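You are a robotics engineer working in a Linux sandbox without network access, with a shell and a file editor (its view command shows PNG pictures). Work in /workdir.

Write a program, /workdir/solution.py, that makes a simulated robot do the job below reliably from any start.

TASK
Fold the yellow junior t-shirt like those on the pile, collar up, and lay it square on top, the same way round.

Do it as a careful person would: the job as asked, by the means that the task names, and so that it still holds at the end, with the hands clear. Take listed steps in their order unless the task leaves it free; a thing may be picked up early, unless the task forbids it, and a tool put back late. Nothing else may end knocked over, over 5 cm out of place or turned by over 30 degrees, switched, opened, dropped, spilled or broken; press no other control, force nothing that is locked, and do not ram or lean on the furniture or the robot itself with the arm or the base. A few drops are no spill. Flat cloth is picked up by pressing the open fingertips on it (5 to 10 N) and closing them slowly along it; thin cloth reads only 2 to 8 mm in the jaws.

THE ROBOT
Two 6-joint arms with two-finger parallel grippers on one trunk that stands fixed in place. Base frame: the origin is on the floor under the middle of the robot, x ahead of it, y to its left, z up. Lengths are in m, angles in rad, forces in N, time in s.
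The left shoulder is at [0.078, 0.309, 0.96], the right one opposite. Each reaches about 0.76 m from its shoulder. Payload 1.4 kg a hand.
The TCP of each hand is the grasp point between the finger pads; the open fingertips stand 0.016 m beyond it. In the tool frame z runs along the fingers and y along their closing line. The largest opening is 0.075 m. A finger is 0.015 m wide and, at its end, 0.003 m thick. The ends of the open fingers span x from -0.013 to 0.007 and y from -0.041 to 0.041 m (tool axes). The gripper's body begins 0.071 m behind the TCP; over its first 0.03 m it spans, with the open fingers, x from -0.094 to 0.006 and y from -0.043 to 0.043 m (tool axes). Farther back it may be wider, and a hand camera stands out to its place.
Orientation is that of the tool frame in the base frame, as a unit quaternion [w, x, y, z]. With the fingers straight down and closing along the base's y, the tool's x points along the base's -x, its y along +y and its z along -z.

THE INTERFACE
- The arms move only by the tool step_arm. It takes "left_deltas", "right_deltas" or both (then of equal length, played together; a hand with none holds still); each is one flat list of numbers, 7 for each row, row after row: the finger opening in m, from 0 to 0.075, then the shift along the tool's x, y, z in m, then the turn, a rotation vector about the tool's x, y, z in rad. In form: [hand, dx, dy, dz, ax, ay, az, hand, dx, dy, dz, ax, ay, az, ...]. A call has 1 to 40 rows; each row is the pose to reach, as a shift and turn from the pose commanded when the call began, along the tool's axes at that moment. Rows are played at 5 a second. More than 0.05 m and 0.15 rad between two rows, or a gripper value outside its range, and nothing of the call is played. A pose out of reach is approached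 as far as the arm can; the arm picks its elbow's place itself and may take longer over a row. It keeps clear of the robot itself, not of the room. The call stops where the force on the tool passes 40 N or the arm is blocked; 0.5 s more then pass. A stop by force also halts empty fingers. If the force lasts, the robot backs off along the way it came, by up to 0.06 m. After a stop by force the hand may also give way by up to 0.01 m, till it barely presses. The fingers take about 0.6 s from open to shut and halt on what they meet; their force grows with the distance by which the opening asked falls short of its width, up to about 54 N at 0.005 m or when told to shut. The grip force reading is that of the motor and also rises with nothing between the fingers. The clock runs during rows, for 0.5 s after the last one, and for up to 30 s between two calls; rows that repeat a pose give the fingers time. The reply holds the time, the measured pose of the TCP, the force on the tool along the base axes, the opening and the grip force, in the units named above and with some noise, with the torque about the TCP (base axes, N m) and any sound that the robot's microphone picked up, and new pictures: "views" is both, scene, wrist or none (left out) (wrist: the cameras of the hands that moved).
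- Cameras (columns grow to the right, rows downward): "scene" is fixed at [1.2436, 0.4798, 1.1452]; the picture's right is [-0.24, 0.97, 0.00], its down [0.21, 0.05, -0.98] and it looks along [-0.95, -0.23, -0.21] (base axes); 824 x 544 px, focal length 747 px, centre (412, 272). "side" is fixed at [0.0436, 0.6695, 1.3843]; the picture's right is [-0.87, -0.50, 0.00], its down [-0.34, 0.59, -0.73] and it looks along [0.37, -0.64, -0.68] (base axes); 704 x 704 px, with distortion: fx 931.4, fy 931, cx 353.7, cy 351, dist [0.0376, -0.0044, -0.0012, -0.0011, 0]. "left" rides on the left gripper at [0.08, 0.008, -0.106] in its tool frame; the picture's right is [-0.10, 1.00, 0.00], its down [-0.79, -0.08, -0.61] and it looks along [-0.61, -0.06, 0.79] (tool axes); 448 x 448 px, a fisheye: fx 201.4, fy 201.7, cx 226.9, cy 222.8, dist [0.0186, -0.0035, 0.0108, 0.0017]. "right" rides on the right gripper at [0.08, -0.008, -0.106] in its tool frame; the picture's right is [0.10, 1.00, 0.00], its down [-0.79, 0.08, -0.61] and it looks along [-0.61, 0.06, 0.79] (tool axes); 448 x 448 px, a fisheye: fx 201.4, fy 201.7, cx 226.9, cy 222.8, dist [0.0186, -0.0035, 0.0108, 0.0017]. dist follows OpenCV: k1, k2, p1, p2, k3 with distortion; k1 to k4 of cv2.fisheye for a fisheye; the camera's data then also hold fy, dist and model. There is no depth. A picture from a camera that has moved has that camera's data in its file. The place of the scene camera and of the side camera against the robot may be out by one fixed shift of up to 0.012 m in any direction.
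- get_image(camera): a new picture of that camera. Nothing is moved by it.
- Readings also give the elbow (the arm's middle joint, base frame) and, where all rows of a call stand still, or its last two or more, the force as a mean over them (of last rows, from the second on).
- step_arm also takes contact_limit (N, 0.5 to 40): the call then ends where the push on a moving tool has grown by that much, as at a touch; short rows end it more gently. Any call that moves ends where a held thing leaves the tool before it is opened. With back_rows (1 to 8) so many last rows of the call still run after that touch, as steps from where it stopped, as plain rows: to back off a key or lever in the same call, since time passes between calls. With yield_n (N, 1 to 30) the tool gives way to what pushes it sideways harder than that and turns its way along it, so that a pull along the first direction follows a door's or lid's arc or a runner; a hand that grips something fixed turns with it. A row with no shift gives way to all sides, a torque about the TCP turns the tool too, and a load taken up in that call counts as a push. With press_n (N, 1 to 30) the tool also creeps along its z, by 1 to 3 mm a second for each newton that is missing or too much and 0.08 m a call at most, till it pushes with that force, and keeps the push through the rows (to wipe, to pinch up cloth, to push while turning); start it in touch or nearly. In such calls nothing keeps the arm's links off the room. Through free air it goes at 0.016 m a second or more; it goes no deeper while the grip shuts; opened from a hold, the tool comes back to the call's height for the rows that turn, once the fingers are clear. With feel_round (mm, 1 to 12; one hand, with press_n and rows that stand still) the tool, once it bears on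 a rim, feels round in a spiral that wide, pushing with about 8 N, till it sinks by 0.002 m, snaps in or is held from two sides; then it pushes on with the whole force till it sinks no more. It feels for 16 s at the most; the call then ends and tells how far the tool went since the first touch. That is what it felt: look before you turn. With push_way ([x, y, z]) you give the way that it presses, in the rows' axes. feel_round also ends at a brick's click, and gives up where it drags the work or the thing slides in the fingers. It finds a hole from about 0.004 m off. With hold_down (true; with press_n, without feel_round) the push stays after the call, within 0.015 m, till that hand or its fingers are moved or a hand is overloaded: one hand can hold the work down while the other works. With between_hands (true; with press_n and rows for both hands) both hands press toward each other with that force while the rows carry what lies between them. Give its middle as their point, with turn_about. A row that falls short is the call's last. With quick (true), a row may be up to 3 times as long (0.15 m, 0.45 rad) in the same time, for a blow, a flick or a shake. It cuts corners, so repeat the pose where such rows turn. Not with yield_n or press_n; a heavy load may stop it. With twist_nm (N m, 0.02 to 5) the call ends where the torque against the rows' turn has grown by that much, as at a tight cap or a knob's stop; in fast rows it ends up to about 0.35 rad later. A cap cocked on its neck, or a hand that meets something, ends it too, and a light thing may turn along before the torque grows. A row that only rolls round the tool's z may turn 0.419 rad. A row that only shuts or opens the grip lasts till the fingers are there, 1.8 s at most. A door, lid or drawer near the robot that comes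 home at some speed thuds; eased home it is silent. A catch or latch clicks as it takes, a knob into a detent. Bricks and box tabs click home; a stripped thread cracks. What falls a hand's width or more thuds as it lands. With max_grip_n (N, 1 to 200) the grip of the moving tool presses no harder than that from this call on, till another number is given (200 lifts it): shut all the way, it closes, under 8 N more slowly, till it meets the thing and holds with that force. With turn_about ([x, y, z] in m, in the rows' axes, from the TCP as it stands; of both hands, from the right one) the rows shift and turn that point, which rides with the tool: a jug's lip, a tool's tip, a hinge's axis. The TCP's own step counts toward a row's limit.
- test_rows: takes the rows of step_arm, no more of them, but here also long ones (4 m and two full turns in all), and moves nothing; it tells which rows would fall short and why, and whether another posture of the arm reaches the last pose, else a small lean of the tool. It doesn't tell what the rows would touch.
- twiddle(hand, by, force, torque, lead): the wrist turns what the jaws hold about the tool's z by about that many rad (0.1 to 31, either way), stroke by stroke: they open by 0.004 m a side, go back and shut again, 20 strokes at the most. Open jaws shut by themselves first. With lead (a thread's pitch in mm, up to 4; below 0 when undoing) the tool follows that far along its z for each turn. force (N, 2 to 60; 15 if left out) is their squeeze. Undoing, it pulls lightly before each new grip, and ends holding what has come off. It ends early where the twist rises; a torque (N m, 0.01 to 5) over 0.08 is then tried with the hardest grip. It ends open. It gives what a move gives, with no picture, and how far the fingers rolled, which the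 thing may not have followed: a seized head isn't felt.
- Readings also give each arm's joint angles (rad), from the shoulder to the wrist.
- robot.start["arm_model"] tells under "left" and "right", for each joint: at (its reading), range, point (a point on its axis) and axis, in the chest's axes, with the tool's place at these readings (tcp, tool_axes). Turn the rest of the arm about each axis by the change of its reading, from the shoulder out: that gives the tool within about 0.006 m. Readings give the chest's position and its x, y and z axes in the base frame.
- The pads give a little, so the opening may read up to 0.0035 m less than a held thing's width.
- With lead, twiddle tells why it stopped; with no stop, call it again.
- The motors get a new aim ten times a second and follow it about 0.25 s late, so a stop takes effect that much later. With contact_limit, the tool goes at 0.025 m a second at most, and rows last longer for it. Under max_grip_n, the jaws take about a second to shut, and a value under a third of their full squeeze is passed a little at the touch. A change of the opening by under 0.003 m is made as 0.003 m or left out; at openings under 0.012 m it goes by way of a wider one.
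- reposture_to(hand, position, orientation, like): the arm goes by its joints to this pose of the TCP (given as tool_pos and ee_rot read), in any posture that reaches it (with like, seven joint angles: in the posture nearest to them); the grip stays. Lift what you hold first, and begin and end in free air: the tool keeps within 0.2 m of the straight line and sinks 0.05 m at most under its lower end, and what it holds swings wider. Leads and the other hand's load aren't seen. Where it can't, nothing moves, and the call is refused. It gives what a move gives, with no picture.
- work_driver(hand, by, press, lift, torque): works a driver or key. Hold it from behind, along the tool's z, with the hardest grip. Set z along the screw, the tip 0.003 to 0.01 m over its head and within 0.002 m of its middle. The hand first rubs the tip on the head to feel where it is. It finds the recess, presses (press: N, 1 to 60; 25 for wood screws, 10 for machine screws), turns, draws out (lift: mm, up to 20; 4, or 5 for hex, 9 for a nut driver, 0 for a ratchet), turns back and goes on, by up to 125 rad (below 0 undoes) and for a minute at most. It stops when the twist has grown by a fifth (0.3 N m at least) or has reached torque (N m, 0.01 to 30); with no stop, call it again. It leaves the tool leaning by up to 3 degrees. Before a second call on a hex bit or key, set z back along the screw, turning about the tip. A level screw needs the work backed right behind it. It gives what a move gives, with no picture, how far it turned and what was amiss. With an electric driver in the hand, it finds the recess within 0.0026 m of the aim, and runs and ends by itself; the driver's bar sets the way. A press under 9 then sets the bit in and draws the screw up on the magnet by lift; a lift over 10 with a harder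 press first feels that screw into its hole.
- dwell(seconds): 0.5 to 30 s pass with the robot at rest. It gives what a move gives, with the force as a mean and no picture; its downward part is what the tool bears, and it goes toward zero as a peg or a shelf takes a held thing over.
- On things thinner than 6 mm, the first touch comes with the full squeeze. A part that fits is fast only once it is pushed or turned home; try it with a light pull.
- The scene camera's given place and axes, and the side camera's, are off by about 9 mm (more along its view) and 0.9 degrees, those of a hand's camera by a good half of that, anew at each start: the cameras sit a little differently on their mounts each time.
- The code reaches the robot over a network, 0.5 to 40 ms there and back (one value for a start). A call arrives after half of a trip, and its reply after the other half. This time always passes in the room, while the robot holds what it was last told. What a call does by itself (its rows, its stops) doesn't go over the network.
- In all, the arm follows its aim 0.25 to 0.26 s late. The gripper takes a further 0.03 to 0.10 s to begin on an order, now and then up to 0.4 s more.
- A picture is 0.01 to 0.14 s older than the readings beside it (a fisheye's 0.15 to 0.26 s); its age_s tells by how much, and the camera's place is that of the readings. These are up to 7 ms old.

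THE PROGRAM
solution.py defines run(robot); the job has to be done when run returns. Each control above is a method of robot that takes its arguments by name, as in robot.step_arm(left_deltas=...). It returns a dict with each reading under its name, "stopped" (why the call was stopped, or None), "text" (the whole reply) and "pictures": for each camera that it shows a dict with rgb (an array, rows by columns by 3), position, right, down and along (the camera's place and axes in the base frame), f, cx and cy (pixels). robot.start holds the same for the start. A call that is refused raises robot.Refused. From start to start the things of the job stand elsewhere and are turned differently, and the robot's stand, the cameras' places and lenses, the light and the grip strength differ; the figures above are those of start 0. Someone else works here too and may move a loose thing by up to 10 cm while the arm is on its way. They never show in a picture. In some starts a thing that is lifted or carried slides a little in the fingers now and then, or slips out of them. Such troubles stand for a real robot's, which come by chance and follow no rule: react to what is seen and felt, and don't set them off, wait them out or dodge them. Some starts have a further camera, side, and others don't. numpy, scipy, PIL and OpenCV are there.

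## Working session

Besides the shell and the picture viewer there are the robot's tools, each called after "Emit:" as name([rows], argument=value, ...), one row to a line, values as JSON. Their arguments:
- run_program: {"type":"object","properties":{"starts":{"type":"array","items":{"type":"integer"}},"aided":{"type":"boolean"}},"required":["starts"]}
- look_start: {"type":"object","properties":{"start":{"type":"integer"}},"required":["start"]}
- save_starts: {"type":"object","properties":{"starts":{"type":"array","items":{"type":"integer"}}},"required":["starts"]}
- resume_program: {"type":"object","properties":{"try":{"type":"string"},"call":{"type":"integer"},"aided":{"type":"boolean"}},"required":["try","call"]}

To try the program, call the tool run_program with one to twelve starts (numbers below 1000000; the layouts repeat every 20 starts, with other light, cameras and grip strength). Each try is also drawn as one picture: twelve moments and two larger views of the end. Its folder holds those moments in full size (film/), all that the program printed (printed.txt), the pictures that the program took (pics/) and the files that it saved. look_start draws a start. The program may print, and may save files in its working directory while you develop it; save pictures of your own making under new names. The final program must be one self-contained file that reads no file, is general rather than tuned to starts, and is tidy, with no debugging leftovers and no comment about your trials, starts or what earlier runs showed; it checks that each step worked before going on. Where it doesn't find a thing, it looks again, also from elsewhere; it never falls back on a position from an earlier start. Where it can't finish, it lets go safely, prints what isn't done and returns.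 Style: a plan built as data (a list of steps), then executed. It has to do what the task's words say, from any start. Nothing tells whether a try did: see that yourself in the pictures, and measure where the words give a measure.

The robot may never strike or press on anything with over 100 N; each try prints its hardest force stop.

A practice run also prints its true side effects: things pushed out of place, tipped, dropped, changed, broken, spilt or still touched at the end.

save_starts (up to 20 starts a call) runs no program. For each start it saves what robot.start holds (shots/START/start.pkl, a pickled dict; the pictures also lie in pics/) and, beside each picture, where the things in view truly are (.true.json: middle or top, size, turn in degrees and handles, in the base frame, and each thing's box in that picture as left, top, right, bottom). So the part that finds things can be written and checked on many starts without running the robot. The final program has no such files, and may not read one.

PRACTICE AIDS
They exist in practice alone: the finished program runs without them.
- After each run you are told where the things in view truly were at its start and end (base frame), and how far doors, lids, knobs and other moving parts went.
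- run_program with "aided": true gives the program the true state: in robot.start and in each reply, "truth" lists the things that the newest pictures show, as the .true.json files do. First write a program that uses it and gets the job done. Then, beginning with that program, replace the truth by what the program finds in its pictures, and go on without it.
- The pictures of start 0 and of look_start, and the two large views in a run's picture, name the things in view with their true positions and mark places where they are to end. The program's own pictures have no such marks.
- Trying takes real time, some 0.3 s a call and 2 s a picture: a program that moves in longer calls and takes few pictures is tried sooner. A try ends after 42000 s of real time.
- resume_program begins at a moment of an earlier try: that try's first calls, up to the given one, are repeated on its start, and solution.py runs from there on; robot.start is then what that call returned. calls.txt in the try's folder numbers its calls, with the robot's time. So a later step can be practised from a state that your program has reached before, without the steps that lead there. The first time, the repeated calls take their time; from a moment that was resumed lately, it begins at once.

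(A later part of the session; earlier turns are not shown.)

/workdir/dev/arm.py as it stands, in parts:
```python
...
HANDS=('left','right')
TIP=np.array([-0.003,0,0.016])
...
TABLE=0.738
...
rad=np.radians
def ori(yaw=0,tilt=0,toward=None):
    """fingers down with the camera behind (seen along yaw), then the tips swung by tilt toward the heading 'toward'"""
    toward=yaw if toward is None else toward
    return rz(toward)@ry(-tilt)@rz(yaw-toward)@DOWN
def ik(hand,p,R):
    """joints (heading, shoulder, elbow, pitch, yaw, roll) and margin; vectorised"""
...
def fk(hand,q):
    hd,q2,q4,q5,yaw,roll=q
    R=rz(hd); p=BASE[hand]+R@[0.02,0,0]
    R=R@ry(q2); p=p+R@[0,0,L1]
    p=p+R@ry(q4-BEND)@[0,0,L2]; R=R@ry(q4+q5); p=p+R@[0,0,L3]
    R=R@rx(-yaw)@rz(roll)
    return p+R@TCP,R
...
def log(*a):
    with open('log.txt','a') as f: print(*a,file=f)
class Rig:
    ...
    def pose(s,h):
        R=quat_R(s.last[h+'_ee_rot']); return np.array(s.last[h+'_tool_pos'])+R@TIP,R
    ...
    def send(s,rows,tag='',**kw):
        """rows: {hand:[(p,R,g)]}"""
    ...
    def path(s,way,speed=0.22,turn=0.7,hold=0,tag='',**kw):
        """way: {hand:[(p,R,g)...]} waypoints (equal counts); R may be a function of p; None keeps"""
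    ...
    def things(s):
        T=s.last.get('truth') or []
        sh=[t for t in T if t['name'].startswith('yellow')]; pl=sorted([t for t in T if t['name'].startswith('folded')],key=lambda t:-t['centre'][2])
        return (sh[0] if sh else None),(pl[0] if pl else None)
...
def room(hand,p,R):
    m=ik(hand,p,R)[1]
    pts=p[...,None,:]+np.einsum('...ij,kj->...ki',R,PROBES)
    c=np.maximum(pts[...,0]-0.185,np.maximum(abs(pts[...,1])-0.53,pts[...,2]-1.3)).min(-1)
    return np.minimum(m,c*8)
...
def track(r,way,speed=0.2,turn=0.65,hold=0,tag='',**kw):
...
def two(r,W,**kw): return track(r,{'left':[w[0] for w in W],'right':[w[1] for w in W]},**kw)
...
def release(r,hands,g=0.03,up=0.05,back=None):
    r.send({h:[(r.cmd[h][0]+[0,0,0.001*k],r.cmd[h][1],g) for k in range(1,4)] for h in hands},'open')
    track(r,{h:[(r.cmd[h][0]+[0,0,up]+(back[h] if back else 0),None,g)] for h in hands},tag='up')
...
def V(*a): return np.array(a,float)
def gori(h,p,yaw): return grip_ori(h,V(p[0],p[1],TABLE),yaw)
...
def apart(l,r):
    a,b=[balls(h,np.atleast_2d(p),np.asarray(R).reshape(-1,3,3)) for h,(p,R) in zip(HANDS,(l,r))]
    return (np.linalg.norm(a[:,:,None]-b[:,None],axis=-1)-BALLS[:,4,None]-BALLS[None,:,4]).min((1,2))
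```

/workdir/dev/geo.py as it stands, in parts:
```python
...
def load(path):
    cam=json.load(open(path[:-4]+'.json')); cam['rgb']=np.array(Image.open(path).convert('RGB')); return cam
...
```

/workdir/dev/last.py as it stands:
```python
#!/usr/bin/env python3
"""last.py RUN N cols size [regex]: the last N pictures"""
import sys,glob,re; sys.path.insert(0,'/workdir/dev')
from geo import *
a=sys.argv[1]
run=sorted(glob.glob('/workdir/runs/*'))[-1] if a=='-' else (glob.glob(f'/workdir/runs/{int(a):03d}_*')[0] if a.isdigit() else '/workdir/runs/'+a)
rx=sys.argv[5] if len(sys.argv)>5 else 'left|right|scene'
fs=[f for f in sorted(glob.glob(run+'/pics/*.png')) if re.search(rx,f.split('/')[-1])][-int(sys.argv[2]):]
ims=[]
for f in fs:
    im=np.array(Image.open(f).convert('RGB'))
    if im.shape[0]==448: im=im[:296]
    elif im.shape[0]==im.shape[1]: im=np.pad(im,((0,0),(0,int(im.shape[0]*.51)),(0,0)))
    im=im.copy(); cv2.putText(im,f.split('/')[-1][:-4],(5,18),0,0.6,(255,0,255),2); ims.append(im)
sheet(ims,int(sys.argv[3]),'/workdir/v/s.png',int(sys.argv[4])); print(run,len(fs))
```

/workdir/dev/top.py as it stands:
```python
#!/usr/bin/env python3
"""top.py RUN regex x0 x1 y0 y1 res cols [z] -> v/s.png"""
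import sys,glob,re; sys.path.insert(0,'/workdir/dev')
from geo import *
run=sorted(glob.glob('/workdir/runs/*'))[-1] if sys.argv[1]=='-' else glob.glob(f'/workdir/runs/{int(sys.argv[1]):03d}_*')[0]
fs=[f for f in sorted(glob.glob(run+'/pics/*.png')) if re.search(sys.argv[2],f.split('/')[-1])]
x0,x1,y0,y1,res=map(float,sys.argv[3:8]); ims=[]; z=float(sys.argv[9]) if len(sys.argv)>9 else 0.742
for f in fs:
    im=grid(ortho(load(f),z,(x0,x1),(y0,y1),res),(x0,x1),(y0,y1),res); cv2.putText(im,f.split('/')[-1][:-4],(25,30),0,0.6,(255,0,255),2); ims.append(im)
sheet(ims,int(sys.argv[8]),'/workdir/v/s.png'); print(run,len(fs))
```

Emit:
run_program(starts=[16], aided=true)

```text
start 16: the program ran to its end; ended at 141 s after 92 calls; force stops 0; side effects: none; picture: runs/040_start16/film.png
truly, at the start (base frame, m): yellow junior t-shirt middle [0.409, -0.032, 0.77], its own corners (two of the hem, then the upper outer ends) [[0.375, -0.045, 0.742], [0.421, -0.053, 0.742], [0.47, -0.1, 0.741], [0.378, 0.058, 0.741]], the middle of its top edge [0.466, 0.0, 0.741], 21% lying open; folded yellow t-shirt middle [0.485, -0.338, 0.792], turned -94.0 degrees; folded yellow t-shirt middle [0.484, -0.34, 0.771], turned -92.0 degrees; folded yellow t-shirt middle [0.49, -0.347, 0.75], turned -95.0 degrees
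truly, at the end (base frame, m): yellow junior t-shirt middle [0.409, -0.032, 0.77], its own corners (two of the hem, then the upper outer ends) [[0.375, -0.045, 0.742], [0.421, -0.053, 0.742], [0.47, -0.1, 0.741], [0.378, 0.058, 0.741]], the middle of its top edge [0.466, 0.0, 0.741], 21% lying open; folded yellow t-shirt middle [0.485, -0.338, 0.792], turned -94.0 degrees; folded yellow t-shirt middle [0.484, -0.34, 0.771], turned -92.0 degrees; folded yellow t-shirt middle [0.49, -0.347, 0.75], turned -95.0 degrees
```

```bash
cd /workdir; cat > dev/stiff.py <<'E'
import sys,pickle; sys.path.insert(0,'/workdir/dev')
from arm import *
np.set_printoptions(linewidth=200,suppress=True,precision=3)
D=pickle.load(open('/workdir/runs/040_start16/stiff.pkl','rb'))
def jac(h,q):
    p,R=fk(h,q); J=np.zeros((6,6))
    for i in range(6):
        d=q.copy(); d[i]+=1e-5; p2,R2=fk(h,d); J[:3,i]=((p2-R2@TIP)-(p-R@TIP))/1e-5; J[3:,i]=Rot.from_matrix(R2@R.T).as_rotvec()/1e-5
    return J
A=[];B=[]
for h,tag,c,m,o in D:
    qc=ik(h,*c)[0]; qm=ik(h,*m)[0]; F=np.r_[o.get('mean force',o['force']),o['torque']]; tau=jac(h,qm).T@F
    A.append(qm-qc); B.append(tau)
    print(h[0],tag,m[0].round(3),((m[0]-c[0])*1000).round(0),F[:3].round(1),'dq',np.degrees(qm-qc).round(1),'tau',tau.round(2))
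A=np.array(A);B=np.array(B)
for i in range(6):
    k=np.polyfit(A[:,i],B[:,i],1); print(i,k,np.std(B[:,i]-np.polyval(k,A[:,i])))
E
python dev/stiff.py
```

```text
l air [0.301 0.248 0.88 ] [ 1. -2. -0.] [ 2.6 -1.6  0.1] dq [-0.4  0.8 -0.7  0.2  0.1 -0.8] tau [-0.23 -0.16 -0.94 -0.66 -0.08  0.08]
l 0.06 [0.302 0.248 0.802] [ 2. -2.  4.] [-0.  -0.2  1.8] dq [-0.4 -0.4 -0.8  0.8  0.1 -0.6] tau [-0.01 -0.37 -0.3   0.06  0.04 -0.03]
l 0.025 [0.302 0.248 0.765] [ 2. -2.  2.] [ 0.1 -0.6  1.4] dq [-0.3 -0.2 -0.5  0.4  0.1 -0.4] tau [-0.13 -0.34 -0.32 -0.02 -0.03 -0.01]
l 0.01 [0.302 0.249 0.75 ] [ 2. -1.  2.] [-0.3 -0.5  1.8] dq [-0.2 -0.3 -0.3  0.3  0.1 -0.4] tau [-0.09 -0.35 -0.16  0.09 -0.03 -0.05]
l 0 [0.302 0.249 0.74 ] [ 2. -1.  2.] [0.4 0.  2.2] dq [-0.3 -0.2 -0.3  0.2  0.1 -0.4] tau [ 0.03 -0.57 -0.45 -0.07  0.13  0.01]
l -0.01 [0.302 0.249 0.738] [ 2. -1. 10.] [-2.1 -1.4 13.3] dq [-0.2 -2.  -0.6  2.3  0.1 -0.4] tau [-0.46 -2.63 -0.96  0.58  0.04 -0.08]
l -0.02 [0.302 0.248 0.737] [ 2. -2. 19.] [-5.1 -1.2 27.1] dq [-0.4 -3.9 -1.3  5.3  0.3 -0.5] tau [-0.56 -5.01 -1.23  1.63  0.24 -0.19]
l -0.03 [0.3   0.249 0.735] [-0. -1. 27.] [-7.1 -2.7 36.7] dq [-0.9 -5.3 -1.8  8.2  1.  -1. ] tau [-1.03 -6.76 -1.55  2.28  0.21 -0.28]
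l -0.01 [0.302 0.248 0.738] [ 2. -2. 10.] [-1.3 -3.3 13.6] dq [-0.8 -1.4 -1.4  3.1  0.9 -1. ] tau [-0.84 -2.91 -1.53  0.35 -0.19 -0.06]
l 0.01 [0.301 0.249 0.745] [ 1. -1. -3.] [ 1.7 -1.4 -2. ] dq [-0.5  1.1 -0.3 -0.7  0.5 -0.7] tau [-0.24 -0.01 -0.73 -0.57 -0.16  0.06]
l air [0.299 0.25  0.88 ] [-1. -0. -0.] [-1.4 -0.6 -0.4] dq [-0.2 -0.1  0.2 -0.  -0.   0.6] tau [-0.22  0.21  0.54  0.33 -0.11 -0.02]
l 0.06 [0.301 0.25  0.8  ] [ 1. -0.  2.] [ 0.5 -0.6  1.3] dq [-0.1 -0.4 -0.2  0.2 -0.1  0.5] tau [-0.1  -0.35 -0.41 -0.07 -0.05 -0.06]
l 0.025 [0.302 0.249 0.766] [ 2. -1.  3.] [ 0.6 -0.5  1.3] dq [-0.1 -0.4 -0.4  0.4 -0.1  0.4] tau [-0.1  -0.4  -0.44 -0.09 -0.07 -0.01]
l 0.01 [0.303 0.249 0.75 ] [ 3. -1.  2.] [0.3 0.  1.5] dq [-0.1 -0.2 -0.5  0.3 -0.1  0.3] tau [ 0.03 -0.32 -0.23  0.06  0.01 -0.01]
l 0 [0.302 0.249 0.74 ] [ 2. -1.  2.] [ 0.  -1.   3.6] dq [-0.  -0.4 -0.3  0.3 -0.1  0.3] tau [-0.25 -0.88 -0.52  0.06 -0.21 -0.03]
l -0.01 [0.302 0.249 0.74 ] [ 2. -1. 12.] [-1.5  0.4 12.2] dq [-0.1 -2.3 -0.7  2.7 -0.1  0.4] tau [ 0.02 -2.5  -0.74  0.82 -0.17  0.02]
l -0.02 [0.302 0.249 0.74 ] [ 2. -1. 22.] [-3.6  1.3 25.4] dq [-0.1 -4.1 -1.3  5.5 -0.   0.2] tau [ 0.14 -5.11 -1.29  1.84 -0.38  0.06]
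l -0.03 [0.3   0.249 0.738] [-0. -1. 30.] [-3.   2.  33.8] dq [-0.1 -5.3 -1.7  8.1 -0.2  0.3] tau [ 0.37 -7.05 -2.25  2.19 -0.44  0.07]
l -0.01 [0.302 0.248 0.74 ] [ 2. -2. 12.] [ 0.8  1.2 13.4] dq [-0.2 -1.8 -1.4  3.6 -0.3  0.5] tau [ 0.33 -3.14 -1.72  0.46 -0.08  0.04]
l 0.01 [0.301 0.248 0.746] [ 1. -2. -2.] [ 3.2 -0.3 -2. ] dq [-0.1  0.7 -0.5 -0.1 -0.4  0.3] tau [ 0.06 -0.19 -1.19 -0.86  0.04  0.03]
l air [0.449 0.246 0.883] [-1. -4.  3.] [-5.1 -0.2 -0.6] dq [-0.4 -0.7  0.4 -0.  -0.3 -0.4] tau [-0.29  0.54  1.49  1.17 -0.12 -0.07]
l 0.06 [0.454 0.247 0.804] [ 4. -3.  6.] [ 0.8 -0.6  1.7] dq [-0.3 -0.4 -1.   0.6 -0.3 -0.1] tau [-0.17 -0.71 -0.57 -0.1  -0.13 -0.07]
l 0.025 [0.453 0.246 0.769] [ 3. -4.  6.] [ 0.3 -0.5  1.4] dq [-0.3 -0.5 -0.6  0.6 -0.3 -0.2] tau [-0.12 -0.54 -0.34  0.02 -0.08 -0.07]
l 0.01 [0.453 0.246 0.754] [ 3. -4.  6.] [ 0.1 -0.2  1.5] dq [-0.3 -0.6 -0.6  0.6 -0.3 -0.2] tau [-0.09 -0.53 -0.25  0.09 -0.07 -0.01]
l 0 [0.452 0.247 0.744] [ 2. -3.  6.] [-0.1 -0.4  1.4] dq [-0.3 -0.8 -0.3  0.6 -0.3 -0.2] tau [-0.15 -0.51 -0.22  0.08 -0.11 -0.02]
l -0.01 [0.453 0.247 0.74 ] [ 3. -3. 12.] [-2.  -0.5  5.8] dq [-0.2 -1.4 -0.6  1.5 -0.3 -0.1] tau [-0.33 -1.79 -0.3   0.68 -0.18  0.01]
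l -0.02 [0.452 0.247 0.74 ] [ 2. -3. 22.] [-2.1 -0.6  9.5] dq [-0.2 -2.7 -0.7  2.9 -0.3 -0.1] tau [-0.35 -3.16 -0.91  0.86 -0.26 -0.04]
l -0.03 [0.452 0.247 0.74 ] [ 2. -3. 32.] [-4.   0.2 14.1] dq [-0.2 -4.  -0.8  4.3 -0.3 -0.1] tau [-0.08 -4.49 -0.97  1.49 -0.27 -0.05]
l -0.01 [0.452 0.247 0.74 ] [ 2. -3. 12.] [ 1.5 -0.6  6.5] dq [-0.2 -1.4 -0.5  1.5 -0.3 -0.1] tau [-0.12 -2.71 -1.68 -0.09 -0.15 -0.06]
l 0.01 [0.447 0.248 0.741] [-3. -2. -7.] [ 1.1 -0.3 -1.8] dq [-0.1  0.9  0.1 -0.4 -0.4 -0. ] tau [-0.01  0.41 -0.14 -0.38 -0.04 -0.04]
l air [0.627 0.246 0.883] [-3. -4.  3.] [-4.3  0.2 -0.1] dq [-0.2 -0.6  0.3  0.5 -0.7 -0.5] tau [-0.1   0.36  1.06  1.04 -0.05 -0.01]
l 0.06 [0.632 0.247 0.806] [ 2. -3.  8.] [0.4 0.1 1.4] dq [-0.2 -0.7 -0.3  0.4 -0.3 -0.4] tau [ 0.05 -0.82 -0.57 -0.2  -0.04 -0.  ]
l 0.025 [0.632 0.247 0.772] [ 2. -3.  9.] [ 1.2 -0.4  1.3] dq [-0.2 -1.   0.   0.4 -0.3 -0.4] tau [-0.13 -0.88 -0.75 -0.34 -0.05 -0.04]
l 0.01 [0.633 0.247 0.757] [ 3. -3.  9.] [ 0.4 -0.1  2. ] dq [-0.2 -0.8 -0.5  0.7 -0.3 -0.3] tau [-0.03 -1.13 -0.73 -0.24  0.01 -0.01]
l 0 [0.633 0.247 0.747] [ 3. -3.  9.] [-1.2 -0.1  1.4] dq [-0.2 -0.7 -0.7  0.9 -0.1 -0.4] tau [-0.14 -0.5  -0.03  0.18 -0.1  -0.02]
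l -0.01 [0.633 0.246 0.738] [ 3. -4. 10.] [-0.6  0.3  2.3] dq [-0.2 -0.9 -0.4  0.6 -0.4 -0.3] tau [ 0.09 -1.03 -0.41  0.05  0.    0.02]
l -0.02 [0.633 0.246 0.737] [ 3. -4. 19.] [-7.2  0.5  6.2] dq [-0.2 -2.  -0.5  1.9 -0.4 -0.3] tau [-0.13 -1.91  0.44  1.1  -0.13 -0.02]
l -0.03 [0.633 0.246 0.737] [ 3. -4. 29.] [-11.    1.   10.6] dq [-0.2 -3.3 -0.4  3.  -0.2 -0.4] tau [-0.14 -3.49  0.35  1.57 -0.16  0.04]
l -0.01 [0.633 0.247 0.738] [ 3. -3. 10.] [ 2.  -1.   3.9] dq [-0.2 -1.1 -0.   0.3 -0.3 -0.4] tau [-0.47 -2.54 -1.91 -0.8  -0.22 -0.05]
l 0.01 [0.631 0.247 0.738] [  1.  -3. -10.] [ 0.6 -0.3 -2. ] dq [-0.1  1.2 -0.  -1.4 -0.3 -0.3] tau [-0.12  0.82  0.28 -0.1  -0.08 -0.07]
l air [0.5   0.4   0.872] [-0. -0. -8.] [4.7 0.8 0.3] dq [-0.2  1.   0.2 -0.6  0.5 -0.5] tau [-0.05 -0.48 -1.56 -1.14 -0.01 -0.05]
l 0.06 [0.501 0.4   0.803] [1. 0. 5.] [-0.4  0.4  1.8] dq [-0.2 -0.8  0.1 -0.   0.4 -0.3] tau [ 0.23 -0.65 -0.33  0.02  0.14  0.02]
l 0.025 [0.501 0.401 0.768] [1. 1. 5.] [0.2 0.  1.6] dq [-0.1 -0.7  0.2 -0.   0.4 -0.2] tau [ 0.04 -0.69 -0.48 -0.13  0.   -0.04]
l 0.01 [0.501 0.401 0.753] [1. 1. 5.] [ 0.2 -0.1  1.6] dq [-0.  -0.7  0.1  0.   0.3 -0.2] tau [-0.04 -0.65 -0.43 -0.1  -0.   -0.04]
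l 0 [0.502 0.401 0.742] [2. 1. 4.] [-0.8 -0.4  1.8] dq [-0.  -0.6  0.1 -0.   0.3 -0.1] tau [-0.01 -0.51 -0.04  0.15 -0.01 -0.08]
l -0.01 [0.503 0.402 0.738] [ 3.  2. 10.] [-2.8 -0.9  5.9] dq [ 0.  -1.3 -0.3  1.   0.3 -0.1] tau [-0.09 -1.87 -0.25  0.33 -0.08 -0.05]
l -0.02 [0.503 0.402 0.737] [ 3.  2. 19.] [-6.2 -1.6 11.9] dq [ 0.  -2.8 -0.4  2.6  0.3 -0. ] tau [-0.1  -3.69 -0.36  0.75 -0.15 -0.04]
l -0.03 [0.503 0.401 0.737] [ 3.  1. 29.] [-8.3 -1.3 18.1] dq [-0.  -4.3 -0.4  4.1  0.2 -0.1] tau [ 0.18 -5.87 -1.04  0.87 -0.15 -0.02]
l -0.01 [0.502 0.401 0.738] [ 2.  1. 10.] [-2.6 -0.6  6.8] dq [ 0.  -1.3 -0.3  1.   0.2 -0.2] tau [ 0.05 -2.35 -0.63  0.17 -0.03 -0.06]
l 0.01 [0.495 0.4   0.738] [ -5.  -0. -10.] [ 0.6  0.3 -2.2] dq [ 0.   1.2  0.3 -0.4  0.2 -0.1] tau [ 0.15  0.73  0.23 -0.07  0.07 -0.05]
l air [0.419 0.301 0.878] [-1.  1. -2.] [-2.9 -0.  -1.4] dq [ 0.2  0.2  0.2 -0.2  0.  -0.6] tau [ 0.05  0.66  1.23  0.68  0.04 -0.15]
l 0.06 [0.425 0.301 0.803] [5. 1. 5.] [-0.3  0.5  1.9] dq [ 0.1 -0.4 -0.9  0.4  0.2 -0.6] tau [ 0.19 -0.62 -0.32  0.06  0.05 -0.03]
l 0.025 [0.423 0.301 0.768] [3. 1. 5.] [-0.3  0.5  1.4] dq [ 0.1 -0.6 -0.6  0.5  0.2 -0.3] tau [ 0.21 -0.41 -0.16  0.07  0.07 -0.04]
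l 0.01 [0.423 0.301 0.752] [3. 1. 4.] [ 0.1 -0.2  0.7] dq [ 0.1 -0.6 -0.2  0.2  0.2 -0.4] tau [-0.03 -0.21 -0.13  0.01 -0.02 -0.04]
l 0 [0.423 0.301 0.743] [3. 1. 5.] [0.  0.3 1.2] dq [ 0.1 -0.7 -0.2  0.2  0.2 -0.5] tau [ 0.1  -0.37 -0.2   0.02  0.01 -0.02]
l -0.01 [0.424 0.301 0.741] [ 4.  1. 13.] [-2.6  1.1  8.2] dq [ 0.  -1.8 -0.7  1.9  0.2 -0.3] tau [ 0.39 -2.26 -0.44  0.66  0.11 -0.1 ]
l -0.02 [0.424 0.301 0.741] [ 4.  1. 23.] [-5.8  0.1 15.6] dq [ 0.1 -3.3 -0.9  3.6  0.2 -0.3] tau [-0.04 -4.07 -0.37  1.54 -0.05 -0.17]
l -0.03 [0.424 0.301 0.741] [ 4.  1. 33.] [-7.3  0.5 22.6] dq [ 0.1 -4.8 -1.3  5.5  0.2 -0.8] tau [ 0.11 -6.13 -1.01  1.95 -0.08 -0.23]
l -0.01 [0.424 0.301 0.741] [ 4.  1. 13.] [-0.8  1.1 10.4] dq [ 0.  -1.7 -1.   2.1  0.2 -0.8] tau [ 0.37 -3.26 -1.45  0.35  0.07 -0.07]
l 0.01 [0.421 0.301 0.743] [ 1.  1. -5.] [ 4.   1.  -2.1] dq [ 0.   1.  -0.3 -0.8  0.2 -0.9] tau [ 0.34 -0.17 -1.35 -1.05  0.14  0.18]
r air [ 0.281 -0.171  0.878] [ 1. -1. -2.] [2.8 1.7 0. ] dq [-0.6  1.1 -0.7  0.4  0.4  0.2] tau [ 0.02 -0.21 -1.06 -0.77 -0.01 -0.1 ]
r 0.06 [ 0.281 -0.169  0.801] [1. 1. 3.] [0.7 0.3 1.2] dq [-0.2 -0.6 -0.2  0.4  0.3 -0. ] tau [-0.04 -0.36 -0.47 -0.13 -0.06 -0.02]
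r 0.025 [ 0.282 -0.169  0.767] [2. 1. 4.] [ 0.2 -0.1  1.5] dq [-0.2 -0.8 -0.4  0.7  0.3 -0. ] tau [-0.09 -0.35 -0.22  0.05 -0.07  0.03]
r 0.01 [ 0.282 -0.168  0.751] [2. 2. 3.] [0.5 0.4 1.6] dq [-0.2 -0.6 -0.4  0.5  0.3 -0.1] tau [-0.03 -0.45 -0.42 -0.05 -0.01  0.03]
r 0 [ 0.282 -0.169  0.742] [2. 1. 4.] [0.4 0.5 1.4] dq [-0.3 -0.7 -0.3  0.7  0.3 -0.2] tau [ 0.07 -0.44 -0.44 -0.09  0.02 -0.03]
r -0.01 [ 0.282 -0.169  0.739] [ 2.  1. 11.] [-2.1  0.1 10.9] dq [-0.2 -2.3 -0.5  2.3  0.2 -0.2] tau [ 0.31 -2.32 -0.73  0.56 -0.14  0.08]
r -0.02 [ 0.282 -0.169  0.738] [ 2.  1. 20.] [-5.1 -0.4 20.8] dq [ 0.3 -4.  -0.8  4.6 -0.7  0.2] tau [ 0.62 -4.3  -0.96  1.25 -0.32  0.16]
r -0.03 [ 0.281 -0.17   0.736] [ 1.  0. 28.] [-7.   1.  31.5] dq [ 0.7 -5.5 -1.1  6.9 -1.3  0.6] tau [ 1.15 -6.66 -1.87  1.72 -0.35  0.26]
r -0.01 [ 0.282 -0.169  0.739] [ 2.  1. 11.] [-2.7  2.  12.7] dq [ 0.8 -1.6 -1.1  2.9 -1.4  0.6] tau [ 0.79 -2.96 -1.31  0.39 -0.08  0.1 ]
r 0.01 [ 0.281 -0.17   0.745] [ 1. -0. -3.] [ 1.9  1.9 -2. ] dq [ 0.2  0.7 -0.1 -0.5 -0.6  0.4] tau [ 0.11 -0.06 -0.91 -0.68  0.06 -0.01]
r air [ 0.64  -0.167  0.884] [0. 3. 4.] [-9.5 -2.  -1.7] dq [ 0.2 -0.8  0.8 -0.7  0.3 -0.5] tau [ 0.11  1.53  2.59  2.31  0.05 -0.02]
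r 0.06 [ 0.643 -0.166  0.808] [ 3.  4. 10.] [0.1 0.1 1.7] dq [ 0.2 -0.4 -1.1  0.8  0.2 -0.4] tau [ 0.04 -0.93 -0.55 -0.13  0.03 -0.01]
r 0.025 [ 0.644 -0.166  0.772] [4. 4. 9.] [0.9 0.4 1.8] dq [ 0.2 -0.5 -0.9  0.5  0.2 -0.4] tau [ 0.17 -1.14 -0.85 -0.34  0.05 -0.03]
r 0.01 [ 0.643 -0.167  0.759] [ 3.  3. 11.] [1.1 0.5 1.2] dq [ 0.2 -1.  -0.4  0.5  0.2 -0.4] tau [ 0.17 -0.91 -0.76 -0.36  0.06 -0.02]
r 0 [ 0.643 -0.167  0.752] [ 3.  3. 14.] [2.  0.8 4.3] dq [ 0.2 -1.2 -0.4  0.7  0.2 -0.4] tau [ 0.25 -2.82 -2.05 -0.84  0.13  0.02]
r -0.01 [ 0.643 -0.167  0.751] [ 3.  3. 23.] [-5.6 -1.   6.6] dq [ 0.2 -2.3 -0.6  2.   0.4 -0.4] tau [ 0.2  -2.53 -0.32  0.73  0.12 -0.02]
r -0.02 [ 0.643 -0.166  0.75 ] [ 3.  4. 32.] [-8.9 -2.   9.8] dq [ 0.2 -3.3 -0.8  3.3  0.4 -0.5] tau [ 0.15 -3.63 -0.26  1.25  0.15 -0.04]
r -0.03 [ 0.643 -0.166  0.749] [ 3.  4. 41.] [-13.   -3.1  13.2] dq [ 0.2 -4.3 -1.   4.7  0.4 -0.4] tau [ 0.04 -4.77 -0.08  1.88  0.12 -0.05]
r -0.01 [ 0.643 -0.166  0.75 ] [ 3.  4. 22.] [-5.4 -1.1  7.8] dq [ 0.2 -2.  -1.2  2.6  0.4 -0.4] tau [ 0.13 -3.27 -0.8   0.56  0.15  0.01]
r 0.01 [ 0.644 -0.167  0.753] [4. 3. 5.] [3.3 1.3 1.1] dq [ 0.2  0.  -0.9  0.1  0.4 -0.4] tau [ 0.36 -1.27 -1.4  -0.83  0.08 -0.01]
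r air [ 0.302 -0.52   0.88 ] [ 2. -0. -0.] [-3.2  2.9 -0.6] dq [ 0.1 -0.1  0.1 -0.5  0.2  0.3] tau [-0.05  0.43  1.41  0.96  0.    0.05]
r 0.06 [ 0.303 -0.52   0.801] [ 3. -0.  3.] [-0.3 -0.5  0.9] dq [ 0.1 -0.6 -0.1 -0.   0.3  0.1] tau [-0.16 -0.23 -0.14  0.07 -0.08 -0.05]
r 0.025 [ 0.304 -0.522  0.768] [ 4. -2.  5.] [ 0.  -0.7  1.4] dq [ 0.1 -0.5 -0.6  0.4  0.2  0.1] tau [-0.19 -0.5  -0.39 -0.04 -0.03  0.01]
r 0.01 [ 0.303 -0.521  0.752] [ 3. -1.  4.] [ 0.3 -0.1  1.6] dq [ 0.1 -0.6 -0.3  0.3  0.3  0.1] tau [ 0.03 -0.49 -0.32  0.03  0.06  0.04]
r 0 [ 0.303 -0.521  0.743] [ 3. -1.  5.] [-0.2  0.2  1.5] dq [ 0.  -0.7 -0.4  0.6  0.2  0. ] tau [-0.   -0.35 -0.06  0.17  0.04  0.01]
r -0.01 [ 0.303 -0.522  0.74 ] [ 3. -2. 12.] [-0.1 -0.1  8.6] dq [ 0.  -1.8 -0.6  1.7  0.2  0.1] tau [-0.02 -2.68 -1.29  0.29  0.12 -0.03]
r -0.02 [ 0.304 -0.522  0.739] [ 4. -2. 21.] [-1.1  0.5 12.4] dq [ 0.  -3.2 -0.9  3.4  0.3  0. ] tau [-0.12 -3.54 -1.28  0.82  0.14 -0.01]
r -0.03 [ 0.303 -0.522  0.739] [ 3. -2. 31.] [-3.3  2.6 19.4] dq [-0.1 -4.6 -1.   5.1  0.2 -0.1] tau [-0.15 -5.19 -1.14  1.71  0.22  0.03]
r -0.01 [ 0.304 -0.522  0.74 ] [ 4. -2. 12.] [-0.2 -0.9  8. ] dq [ 0.1 -1.6 -0.9  1.9  0.2  0.1] tau [-0.26 -2.64 -1.44  0.12  0.02 -0.02]
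r 0.01 [ 0.301 -0.519  0.742] [ 1.  1. -6.] [ 1.9 -2.  -2.3] dq [ 0.2  1.2 -0.4 -0.4  0.2  0.1] tau [-0.03  0.13 -0.82 -0.79  0.01 -0.06]
0 [46.423  0.052] 0.19462835330997427
1 [64.246 -0.251] 0.6797770111067276
2 [58.889 -0.042] 0.6009211116502868
3 [17.592 -0.109] 0.4971358390019027
4 [ 9.568 -0.038] 0.11331814919720731
5 [ 4.166 -0.007] 0.06730908923697577
```

```bash
cd /workdir
cat >> dev/arm.py <<'E'
STIFF=np.array([46,70,65,20,10,4.])
def pressing(h,p,R,F):
    """command under which the tip stays at p and exerts F"""
    q=ik(h,p,R)[0]; J=np.array([(fk(h,q+1e-5*e)[0]-fk(h,q)[0])/1e-5 for e in np.eye(6)])
    return fk(h,q+J@F/STIFF)
def pinch4(r,spots,g=0.035,force=7,z=TABLE,views='none',bias=None,first=0.004):
    """hands hover over their spots already"""
    S={h:(np.array([p[0],p[1],z]),R) for h,(p,R) in spots.items()}
    r.path({h:[(c+[0,0,0.03],R,g)] for h,(c,R) in S.items()},tag='hover',hold=1,speed=.15)
    off={h:r.pose(h)[0]-r.cmd[h][0] for h in S}; todo=list(S); d=first
    while todo and d>-0.03:
        r.path({h:[(S[h][0]-off[h]+[0,0,d],S[h][1],g)] for h in todo},speed=0.06,tag='down')
        todo=[h for h in todo if (r.pose(h)[0]-r.cmd[h][0]-off[h])[2]<0.003]; d-=0.008
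    rows={}
    for h in S:
        p,R=r.pose(h); p=np.r_[S[h][0][:2],p[2]]; p,R=pressing(h,p,S[h][1],V(0,0,-force)); p=p-off[h]*[1,1,.5]
        b=bias[h] if bias else 0
        rows[h]=[(p,R,g)]*2+[(p+b+[0,0,0.0003*k],R,0) for k in range(1,7)]
    r.send(rows,'close',views=views,max_grip_n=40)
    return min(r.last[h+'_opening'] for h in S)
E
cat > dev/fx.py <<'E'
from arm import *
def look(r): two(r,[((V(.44,.17,.95),ori(0),0.04),(V(.44,-.12,.95),ori(0),0.04))],views='both')
def side(r,s,y0h,y0c,e=0.1,gh=0.03):
    """s=+1 left flap"""
    far,near=('left','right') if s>0 else ('right','left')
    T=r.things()[0]; C=np.array(T['own_corners']); hem=max(C[:2],key=lambda p:s*p[1]); sl=max(C[2:],key=lambda p:s*p[1])
    B=V(sl[0]+.002,sl[1]-s*.018,0); RB=ori(rad(s*80),rad(30)); RC=ori(rad(s*80),rad(45))
    track(r,{far:[(V(.36,s*.46,.93),ori(0),gh)]})
    track(r,{near:[(V(.36,s*.03,.88),RB,.035),(V(B[0],B[1],.80),RB,.035)]})
    if pinch4(r,{near:(B,RB)},views='wrist')<0.001: raise RuntimeError('miss')
    a=abs(B[1]-y0c); x=B[0]
    track(r,{near:[(V(x,B[1]-s*.005,.77),RB,0),(V(x,B[1]-s*.025,.79),RC,0),(V(x,y0c+s*.145,.80),RC,0)]},speed=.1,views='both')
    C=np.array(r.things()[0]['own_corners']); hem=max(C[:2],key=lambda p:s*p[1])
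    A=V(hem[0]-.014,hem[1]-s*(gh/2-.005),0); RA=gori(far,A,rad(-s*14))
    track(r,{far:[(V(.58,s*.33,.88),RA,gh),(V(A[0],A[1],.80),RA,gh)]})
    if pinch4(r,{far:(A,RA)},g=gh,views='wrist',bias={far:V(0,-s*gh/2,0)})<0.001: raise RuntimeError('miss')
    ah=abs(A[1]-y0h)-gh/2
    def arc(x,y0,a,t,end,extra=0):
        t=rad(t); rr=a-e
        return V(x,y0+s*(e+rr*np.cos(t)-extra*t/np.pi),TABLE+.008+(end-.008)*t/np.pi+.95*rr*np.sin(t))
    TT=(40,65,90,130,160,180)
    W={far:[(arc(A[0]+.004,y0h,ah,t,.018,.015),RA,0) for t in TT],near:[(arc(x,y0c,a,max(t,62),.025,-.005),RC,0) for t in TT]}
    track(r,W,speed=0.1,views='both')
    release(r,HANDS)
    track(r,{near:[(V(.38,-s*.1,.88),RB,0.04)]})
    look(r)
    log(r.things()[0])
E
cat > solution.py <<'E'
import sys; sys.path.insert(0,'/workdir/dev')
from fx import *
def run(robot):
    r=Rig(robot)
    look(r)
    side(r,-1,.042,.026)
    side(r,1,.042,.026)
E
```

```text
(no output)
```

Emit:
resume_program(try="032_start16", call=41, aided=true)

```text
start 16: the program ran to its end; ended at 171 s after 32 calls; force stops 0; side effects: none; picture: runs/041_start16/film.png
truly, at the start (base frame, m): yellow junior t-shirt middle [0.409, -0.032, 0.77], its own corners (two of the hem, then the upper outer ends) [[0.375, -0.045, 0.742], [0.421, -0.053, 0.742], [0.47, -0.1, 0.741], [0.378, 0.058, 0.741]], the middle of its top edge [0.466, 0.0, 0.741], 21% lying open; folded yellow t-shirt middle [0.485, -0.338, 0.792], turned -94.0 degrees; folded yellow t-shirt middle [0.484, -0.34, 0.771], turned -92.0 degrees; folded yellow t-shirt middle [0.49, -0.347, 0.75], turned -95.0 degrees
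truly, at the end (base frame, m): yellow junior t-shirt middle [0.441, 0.028, 0.75], its own corners (two of the hem, then the upper outer ends) [[0.642, 0.106, 0.756], [0.659, -0.029, 0.76], [0.342, -0.003, 0.755], [0.377, 0.046, 0.779]], the middle of its top edge [0.241, 0.026, 0.742], 45% lying open; folded yellow t-shirt middle [0.485, -0.338, 0.792], turned -94.0 degrees; folded yellow t-shirt middle [0.484, -0.34, 0.771], turned -92.0 degrees; folded yellow t-shirt middle [0.49, -0.347, 0.75], turned -95.0 degrees
```

```bash
cd /workdir; cut -c1-190 runs/041*/log.txt | grep -A2 -E "close|down" | grep -v "^--" ; tail -1 runs/041*/log.txt;  tail -1 runs/041*/calls.txt; rm -f v/s.png; python dev/last.py - 20 4 400
```

```text
[5] down t=116.9 real=4 rows=3 stop=None
     left [ 0.349 -0.181  0.746] err [ 3. -5. 14.] rot 1.8 F [-0.2, -0.1, 1.9] open 0.0352 0.0
      T own [[0.659, 0.195, 0.744], [0.659, -0.11, 0.747], [0.344, -0.202, 0.747], [0.351, 0.242, 0.759]] neck [0.241, 0.031, 0.742] open 0.96 top 0.768
[6] close t=120.0 real=15 rows=8 stop=None
     left [ 0.347 -0.179  0.743] err [ 17. -32.  40.] rot 7.9 F [-0.5, 1.8, 7.8] open 0.0024 45.9
      T own [[0.659, 0.195, 0.744], [0.659, -0.11, 0.747], [0.347, -0.202, 0.75], [0.351, 0.242, 0.759]] neck [0.244, 0.03, 0.742] open 0.95 top 0.768
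[10] down t=127.6 real=8 rows=3 stop=None
     right [ 0.652 -0.098  0.755] err [ 8.  4. 21.] rot 2.2 F [-0.1, 0.2, 2.6] open 0.029 0.1
      T own [[0.659, 0.195, 0.744], [0.664, -0.109, 0.745], [0.343, -0.138, 0.803], [0.351, 0.242, 0.759]] neck [0.241, 0.031, 0.742] open 0.9 top 0.82
[11] close t=129.7 real=17 rows=8 stop=None
     right [ 0.648 -0.088  0.752] err [37.  9. 50.] rot 8.7 F [-5.2, -2.0, 7.6] open 0.0028 49.7
      T own [[0.665, 0.19, 0.744], [0.661, -0.095, 0.749], [0.343, -0.138, 0.803], [0.351, 0.243, 0.759]] neck [0.24, 0.031, 0.742] open 0.89 top 0.82
[20] down t=148.1 real=6 rows=4 stop=None
     right [0.355 0.232 0.756] err [ 3. 11. 26.] rot 2.6 F [-2.2, -2.5, 3.9] open 0.0348 0.6
      T own [[0.663, 0.197, 0.744], [0.66, -0.041, 0.759], [0.343, 0.001, 0.764], [0.356, 0.245, 0.755]] neck [0.243, 0.03, 0.742] open 0.73 top 0.778
[21] close t=151.1 real=23 rows=8 stop=None
     right [0.354 0.23  0.754] err [16. 37. 49.] rot 9.0 F [-0.7, -1.3, 7.1] open 0.0032 49.5
      T own [[0.658, 0.205, 0.744], [0.657, -0.039, 0.759], [0.343, 0.003, 0.764], [0.362, 0.242, 0.755]] neck [0.244, 0.033, 0.742] open 0.72 top 0.778
[25] down t=158.2 real=8 rows=3 stop=None
     left [0.64  0.198 0.743] err [ 3.  1. 11.] rot 0.8 F [-0.2, -0.5, 1.2] open 0.0316 0.0
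      T own [[0.652, 0.208, 0.743], [0.657, -0.038, 0.759], [0.342, 0.002, 0.764], [0.35, 0.191, 0.784]] neck [0.241, 0.028, 0.742] open 0.66 top 0.807
[26] down t=159.0 real=5 rows=1 stop=None
     left [0.643 0.198 0.741] err [ 6. -0. 17.] rot 1.4 F [-5.0, 0.2, 2.9] open 0.0316 0.1
      T own [[0.652, 0.207, 0.743], [0.657, -0.038, 0.759], [0.342, 0.002, 0.764], [0.35, 0.191, 0.784]] neck [0.241, 0.028, 0.742] open 0.66 top 0.807
[27] close t=161.1 real=15 rows=8 stop=None
     left [0.641 0.191 0.739] err [35.  2. 45.] rot 7.3 F [3.3, 1.1, 6.9] open 0.002 49.5
      T own [[0.648, 0.19, 0.741], [0.661, -0.031, 0.76], [0.343, 0.002, 0.764], [0.349, 0.191, 0.784]] neck [0.242, 0.027, 0.742] open 0.65 top 0.807
{'name': 'yellow junior t-shirt', 'centre': [0.441, 0.028, 0.75], 'corners': [[0.659, 0.12, 0.747], [0.232, 0.08, 0.742], [0.248, -0.043, 0.748], [0.675, -0.025, 0.751]], 'top_z': 0.791, 'own_corners': [[0.642, 0.106, 0.756], [0.659, -0.029, 0.76], [0.342, -0.003, 0.755], [0.377, 0.046, 0.779]], 'lies_open': 0.45, 'neck': [0.241, 0.026, 0.742]}
73 171.4 s step_arm
/workdir/runs/041_start16 20
```

View /workdir/v/s.png

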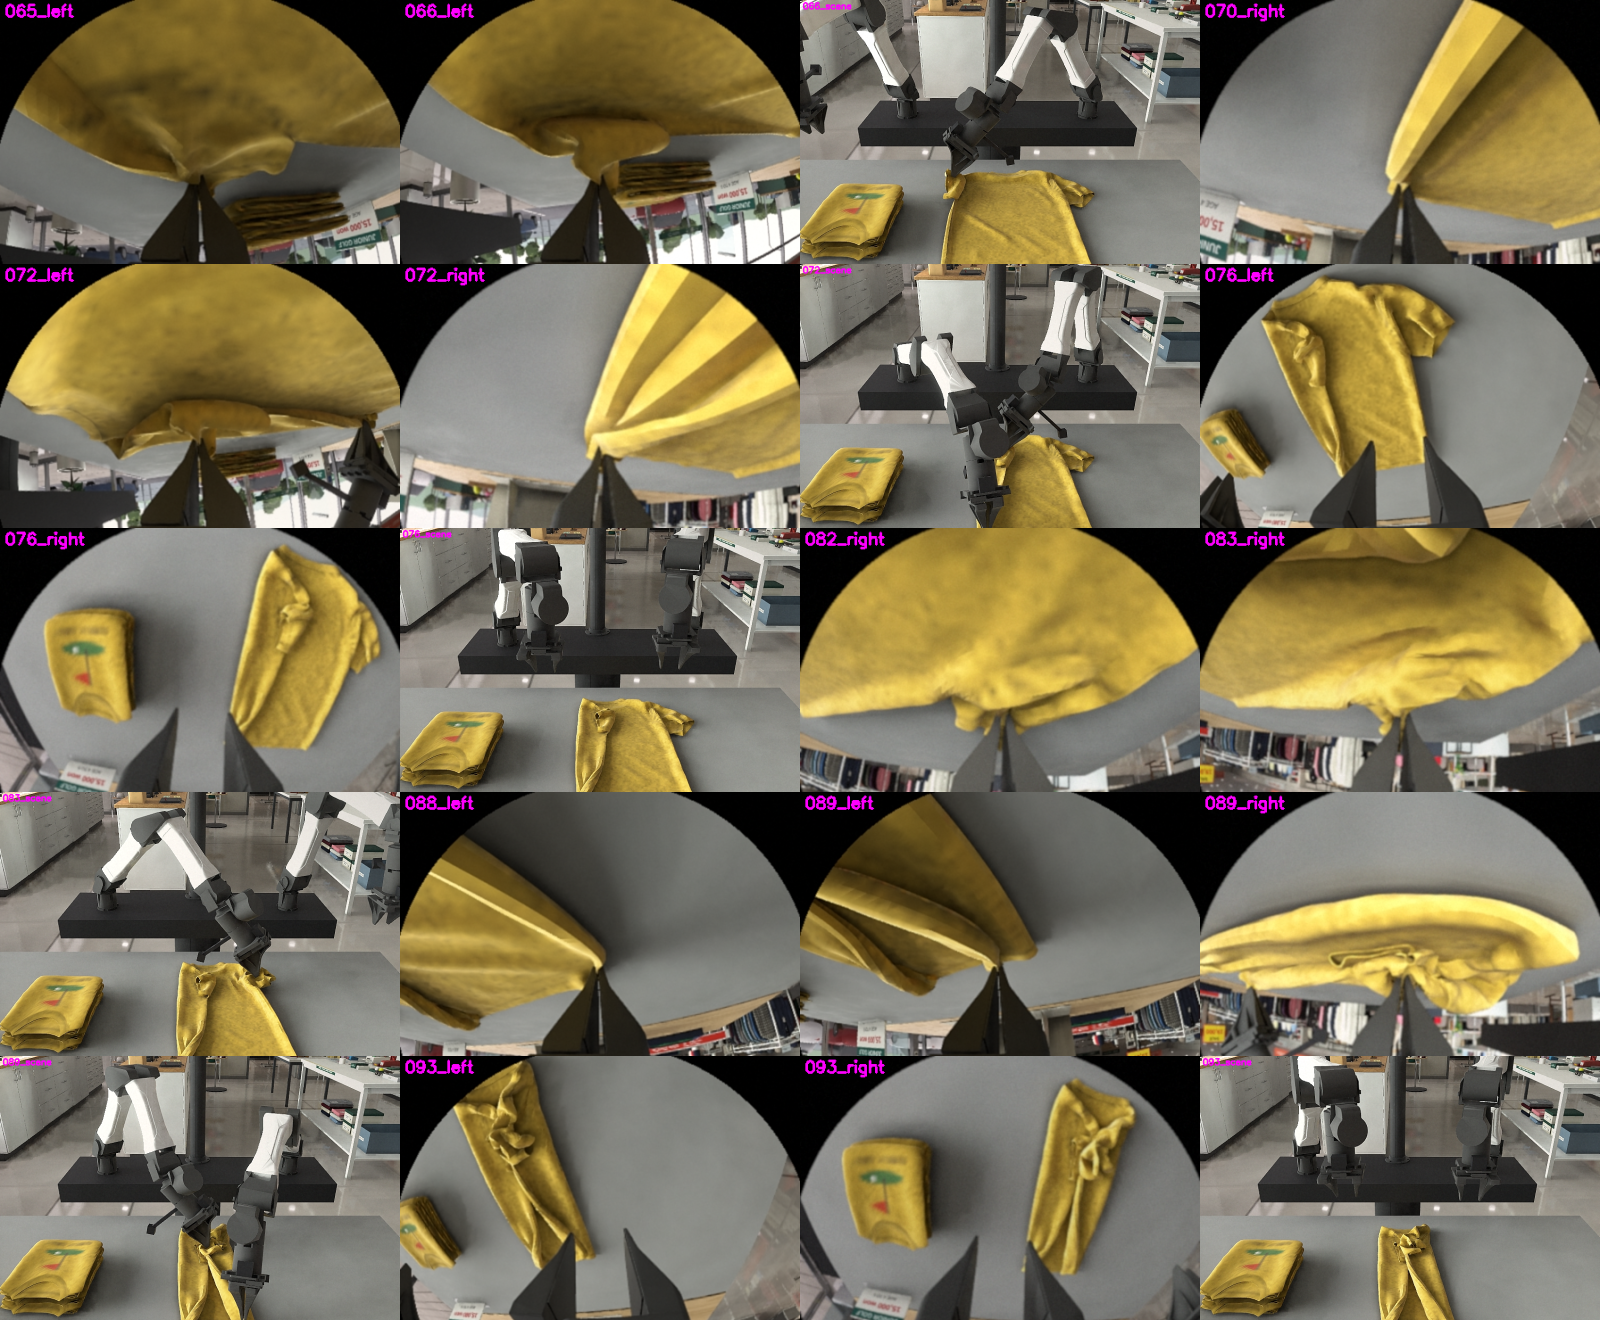

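```bash
cd /workdir
ls runs/041*/pics | grep png | tr '\n' ' '; rm -f v/s.png; python dev/top.py 041 "(05[0-9]|076|093)_right" 0.18 0.72 -0.26 0.32 0.0011 3
```

```text
058_left.png 058_right.png 058_scene.png 059_left.png 059_right.png 059_scene.png 065_left.png 066_left.png 066_scene.png 070_right.png 072_left.png 072_right.png 072_scene.png 076_left.png 076_right.png 076_scene.png 082_right.png 083_right.png 083_scene.png 088_left.png 089_left.png 089_right.png 089_scene.png 093_left.png 093_right.png 093_scene.png /workdir/runs/041_start16 4
```

View /workdir/v/s.png

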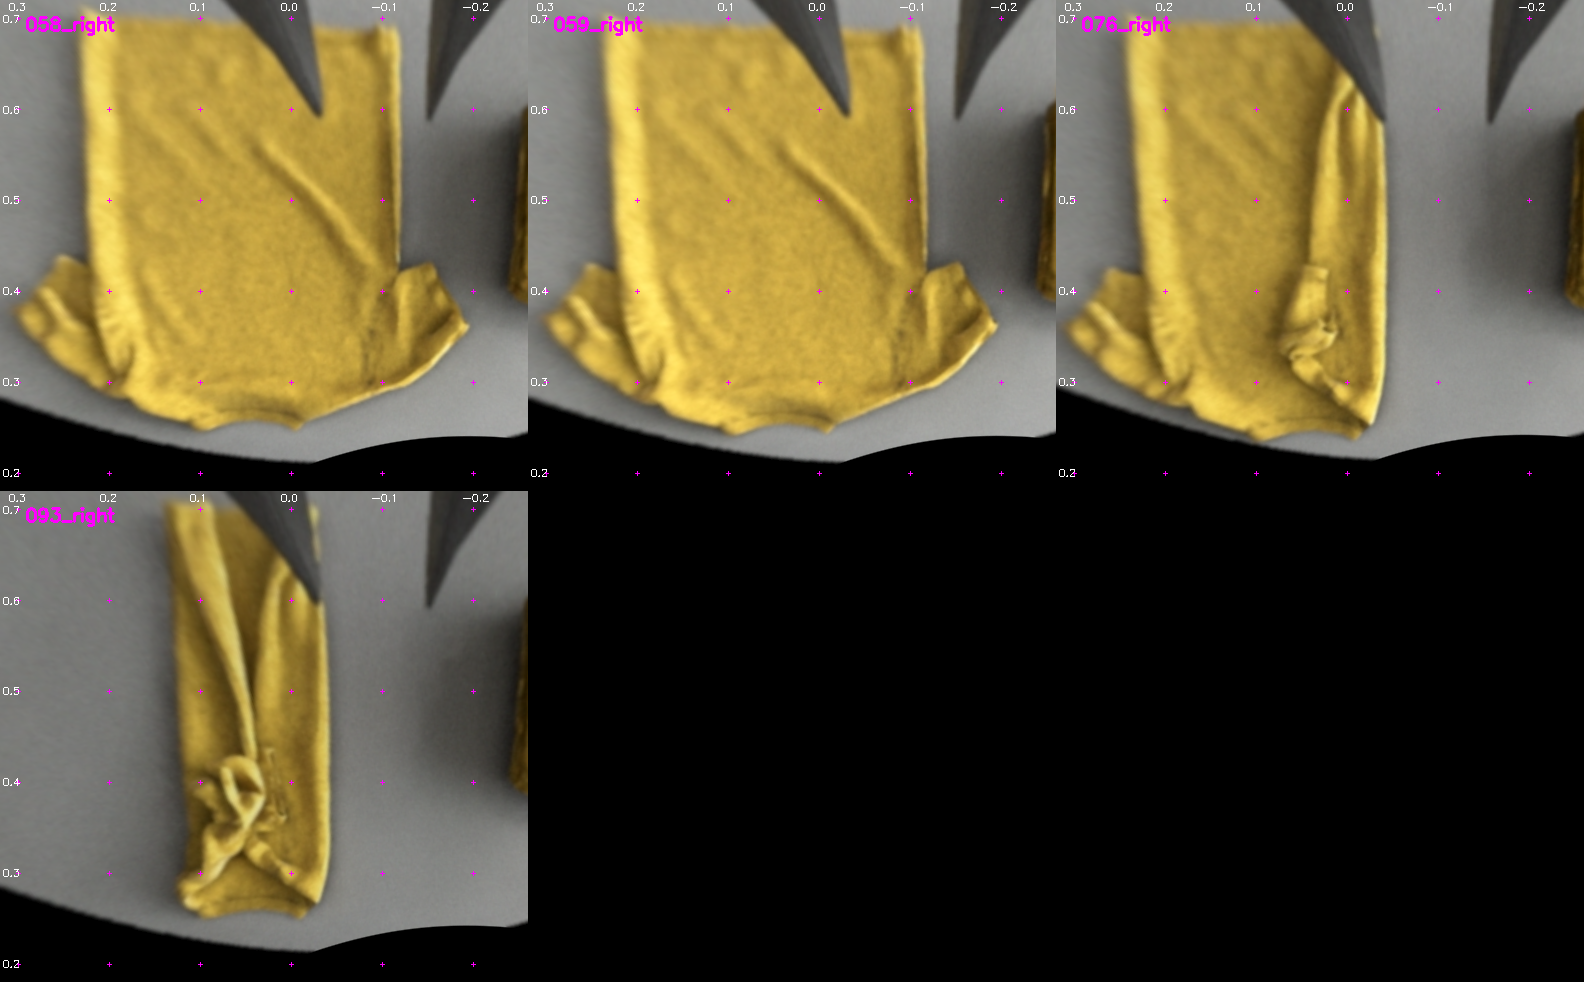

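```bash
cd /workdir; cat > /tmp/t.py <<'E'
import sys; sys.path.insert(0,'/workdir/dev')
from arm import *
import arm; arm.log=lambda *a:0
for x in (.65,.55,.45,.35,.26):
  for d in (.125,.15):
    res=[]
    for yaw in range(0,106,15):
      for t in range(0,46,5):
        L=(V(x,.04+d/2,.742),ori(rad(-yaw),rad(t))); R=(V(x,.04-d/2,.742),ori(rad(yaw),rad(t)))
        m=min(room('left',L[0][None],L[1][None])[0],room('right',R[0][None],R[1][None])[0]); a=apart(L,R)[0]
        if m>.08 and a>.02: res.append((yaw,t)); break
    print(x,d,res)
E
python /tmp/t.py
```

```text
0.65 0.125 [(15, 40), (30, 40), (45, 45)]
0.65 0.15 [(0, 40), (15, 40), (30, 40), (45, 40), (60, 45)]
0.55 0.125 [(15, 40), (30, 30), (45, 30), (60, 25), (75, 30), (90, 30)]
0.55 0.15 [(0, 20), (15, 20), (30, 20), (45, 20), (60, 20), (75, 25), (90, 30)]
0.45 0.125 [(15, 40), (30, 30), (45, 30), (60, 25), (75, 30), (90, 30), (105, 30)]
0.45 0.15 [(15, 20), (30, 20), (45, 20), (60, 20), (75, 25), (90, 25), (105, 25)]
0.35 0.125 [(15, 40), (30, 30), (45, 30), (60, 25), (75, 30), (90, 30), (105, 30)]
0.35 0.15 [(15, 25), (30, 20), (45, 20), (60, 20), (75, 25), (90, 25), (105, 25)]
0.26 0.125 [(60, 25), (90, 30), (105, 30)]
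0.26 0.15 [(60, 20), (75, 25), (90, 25), (105, 25)]
```

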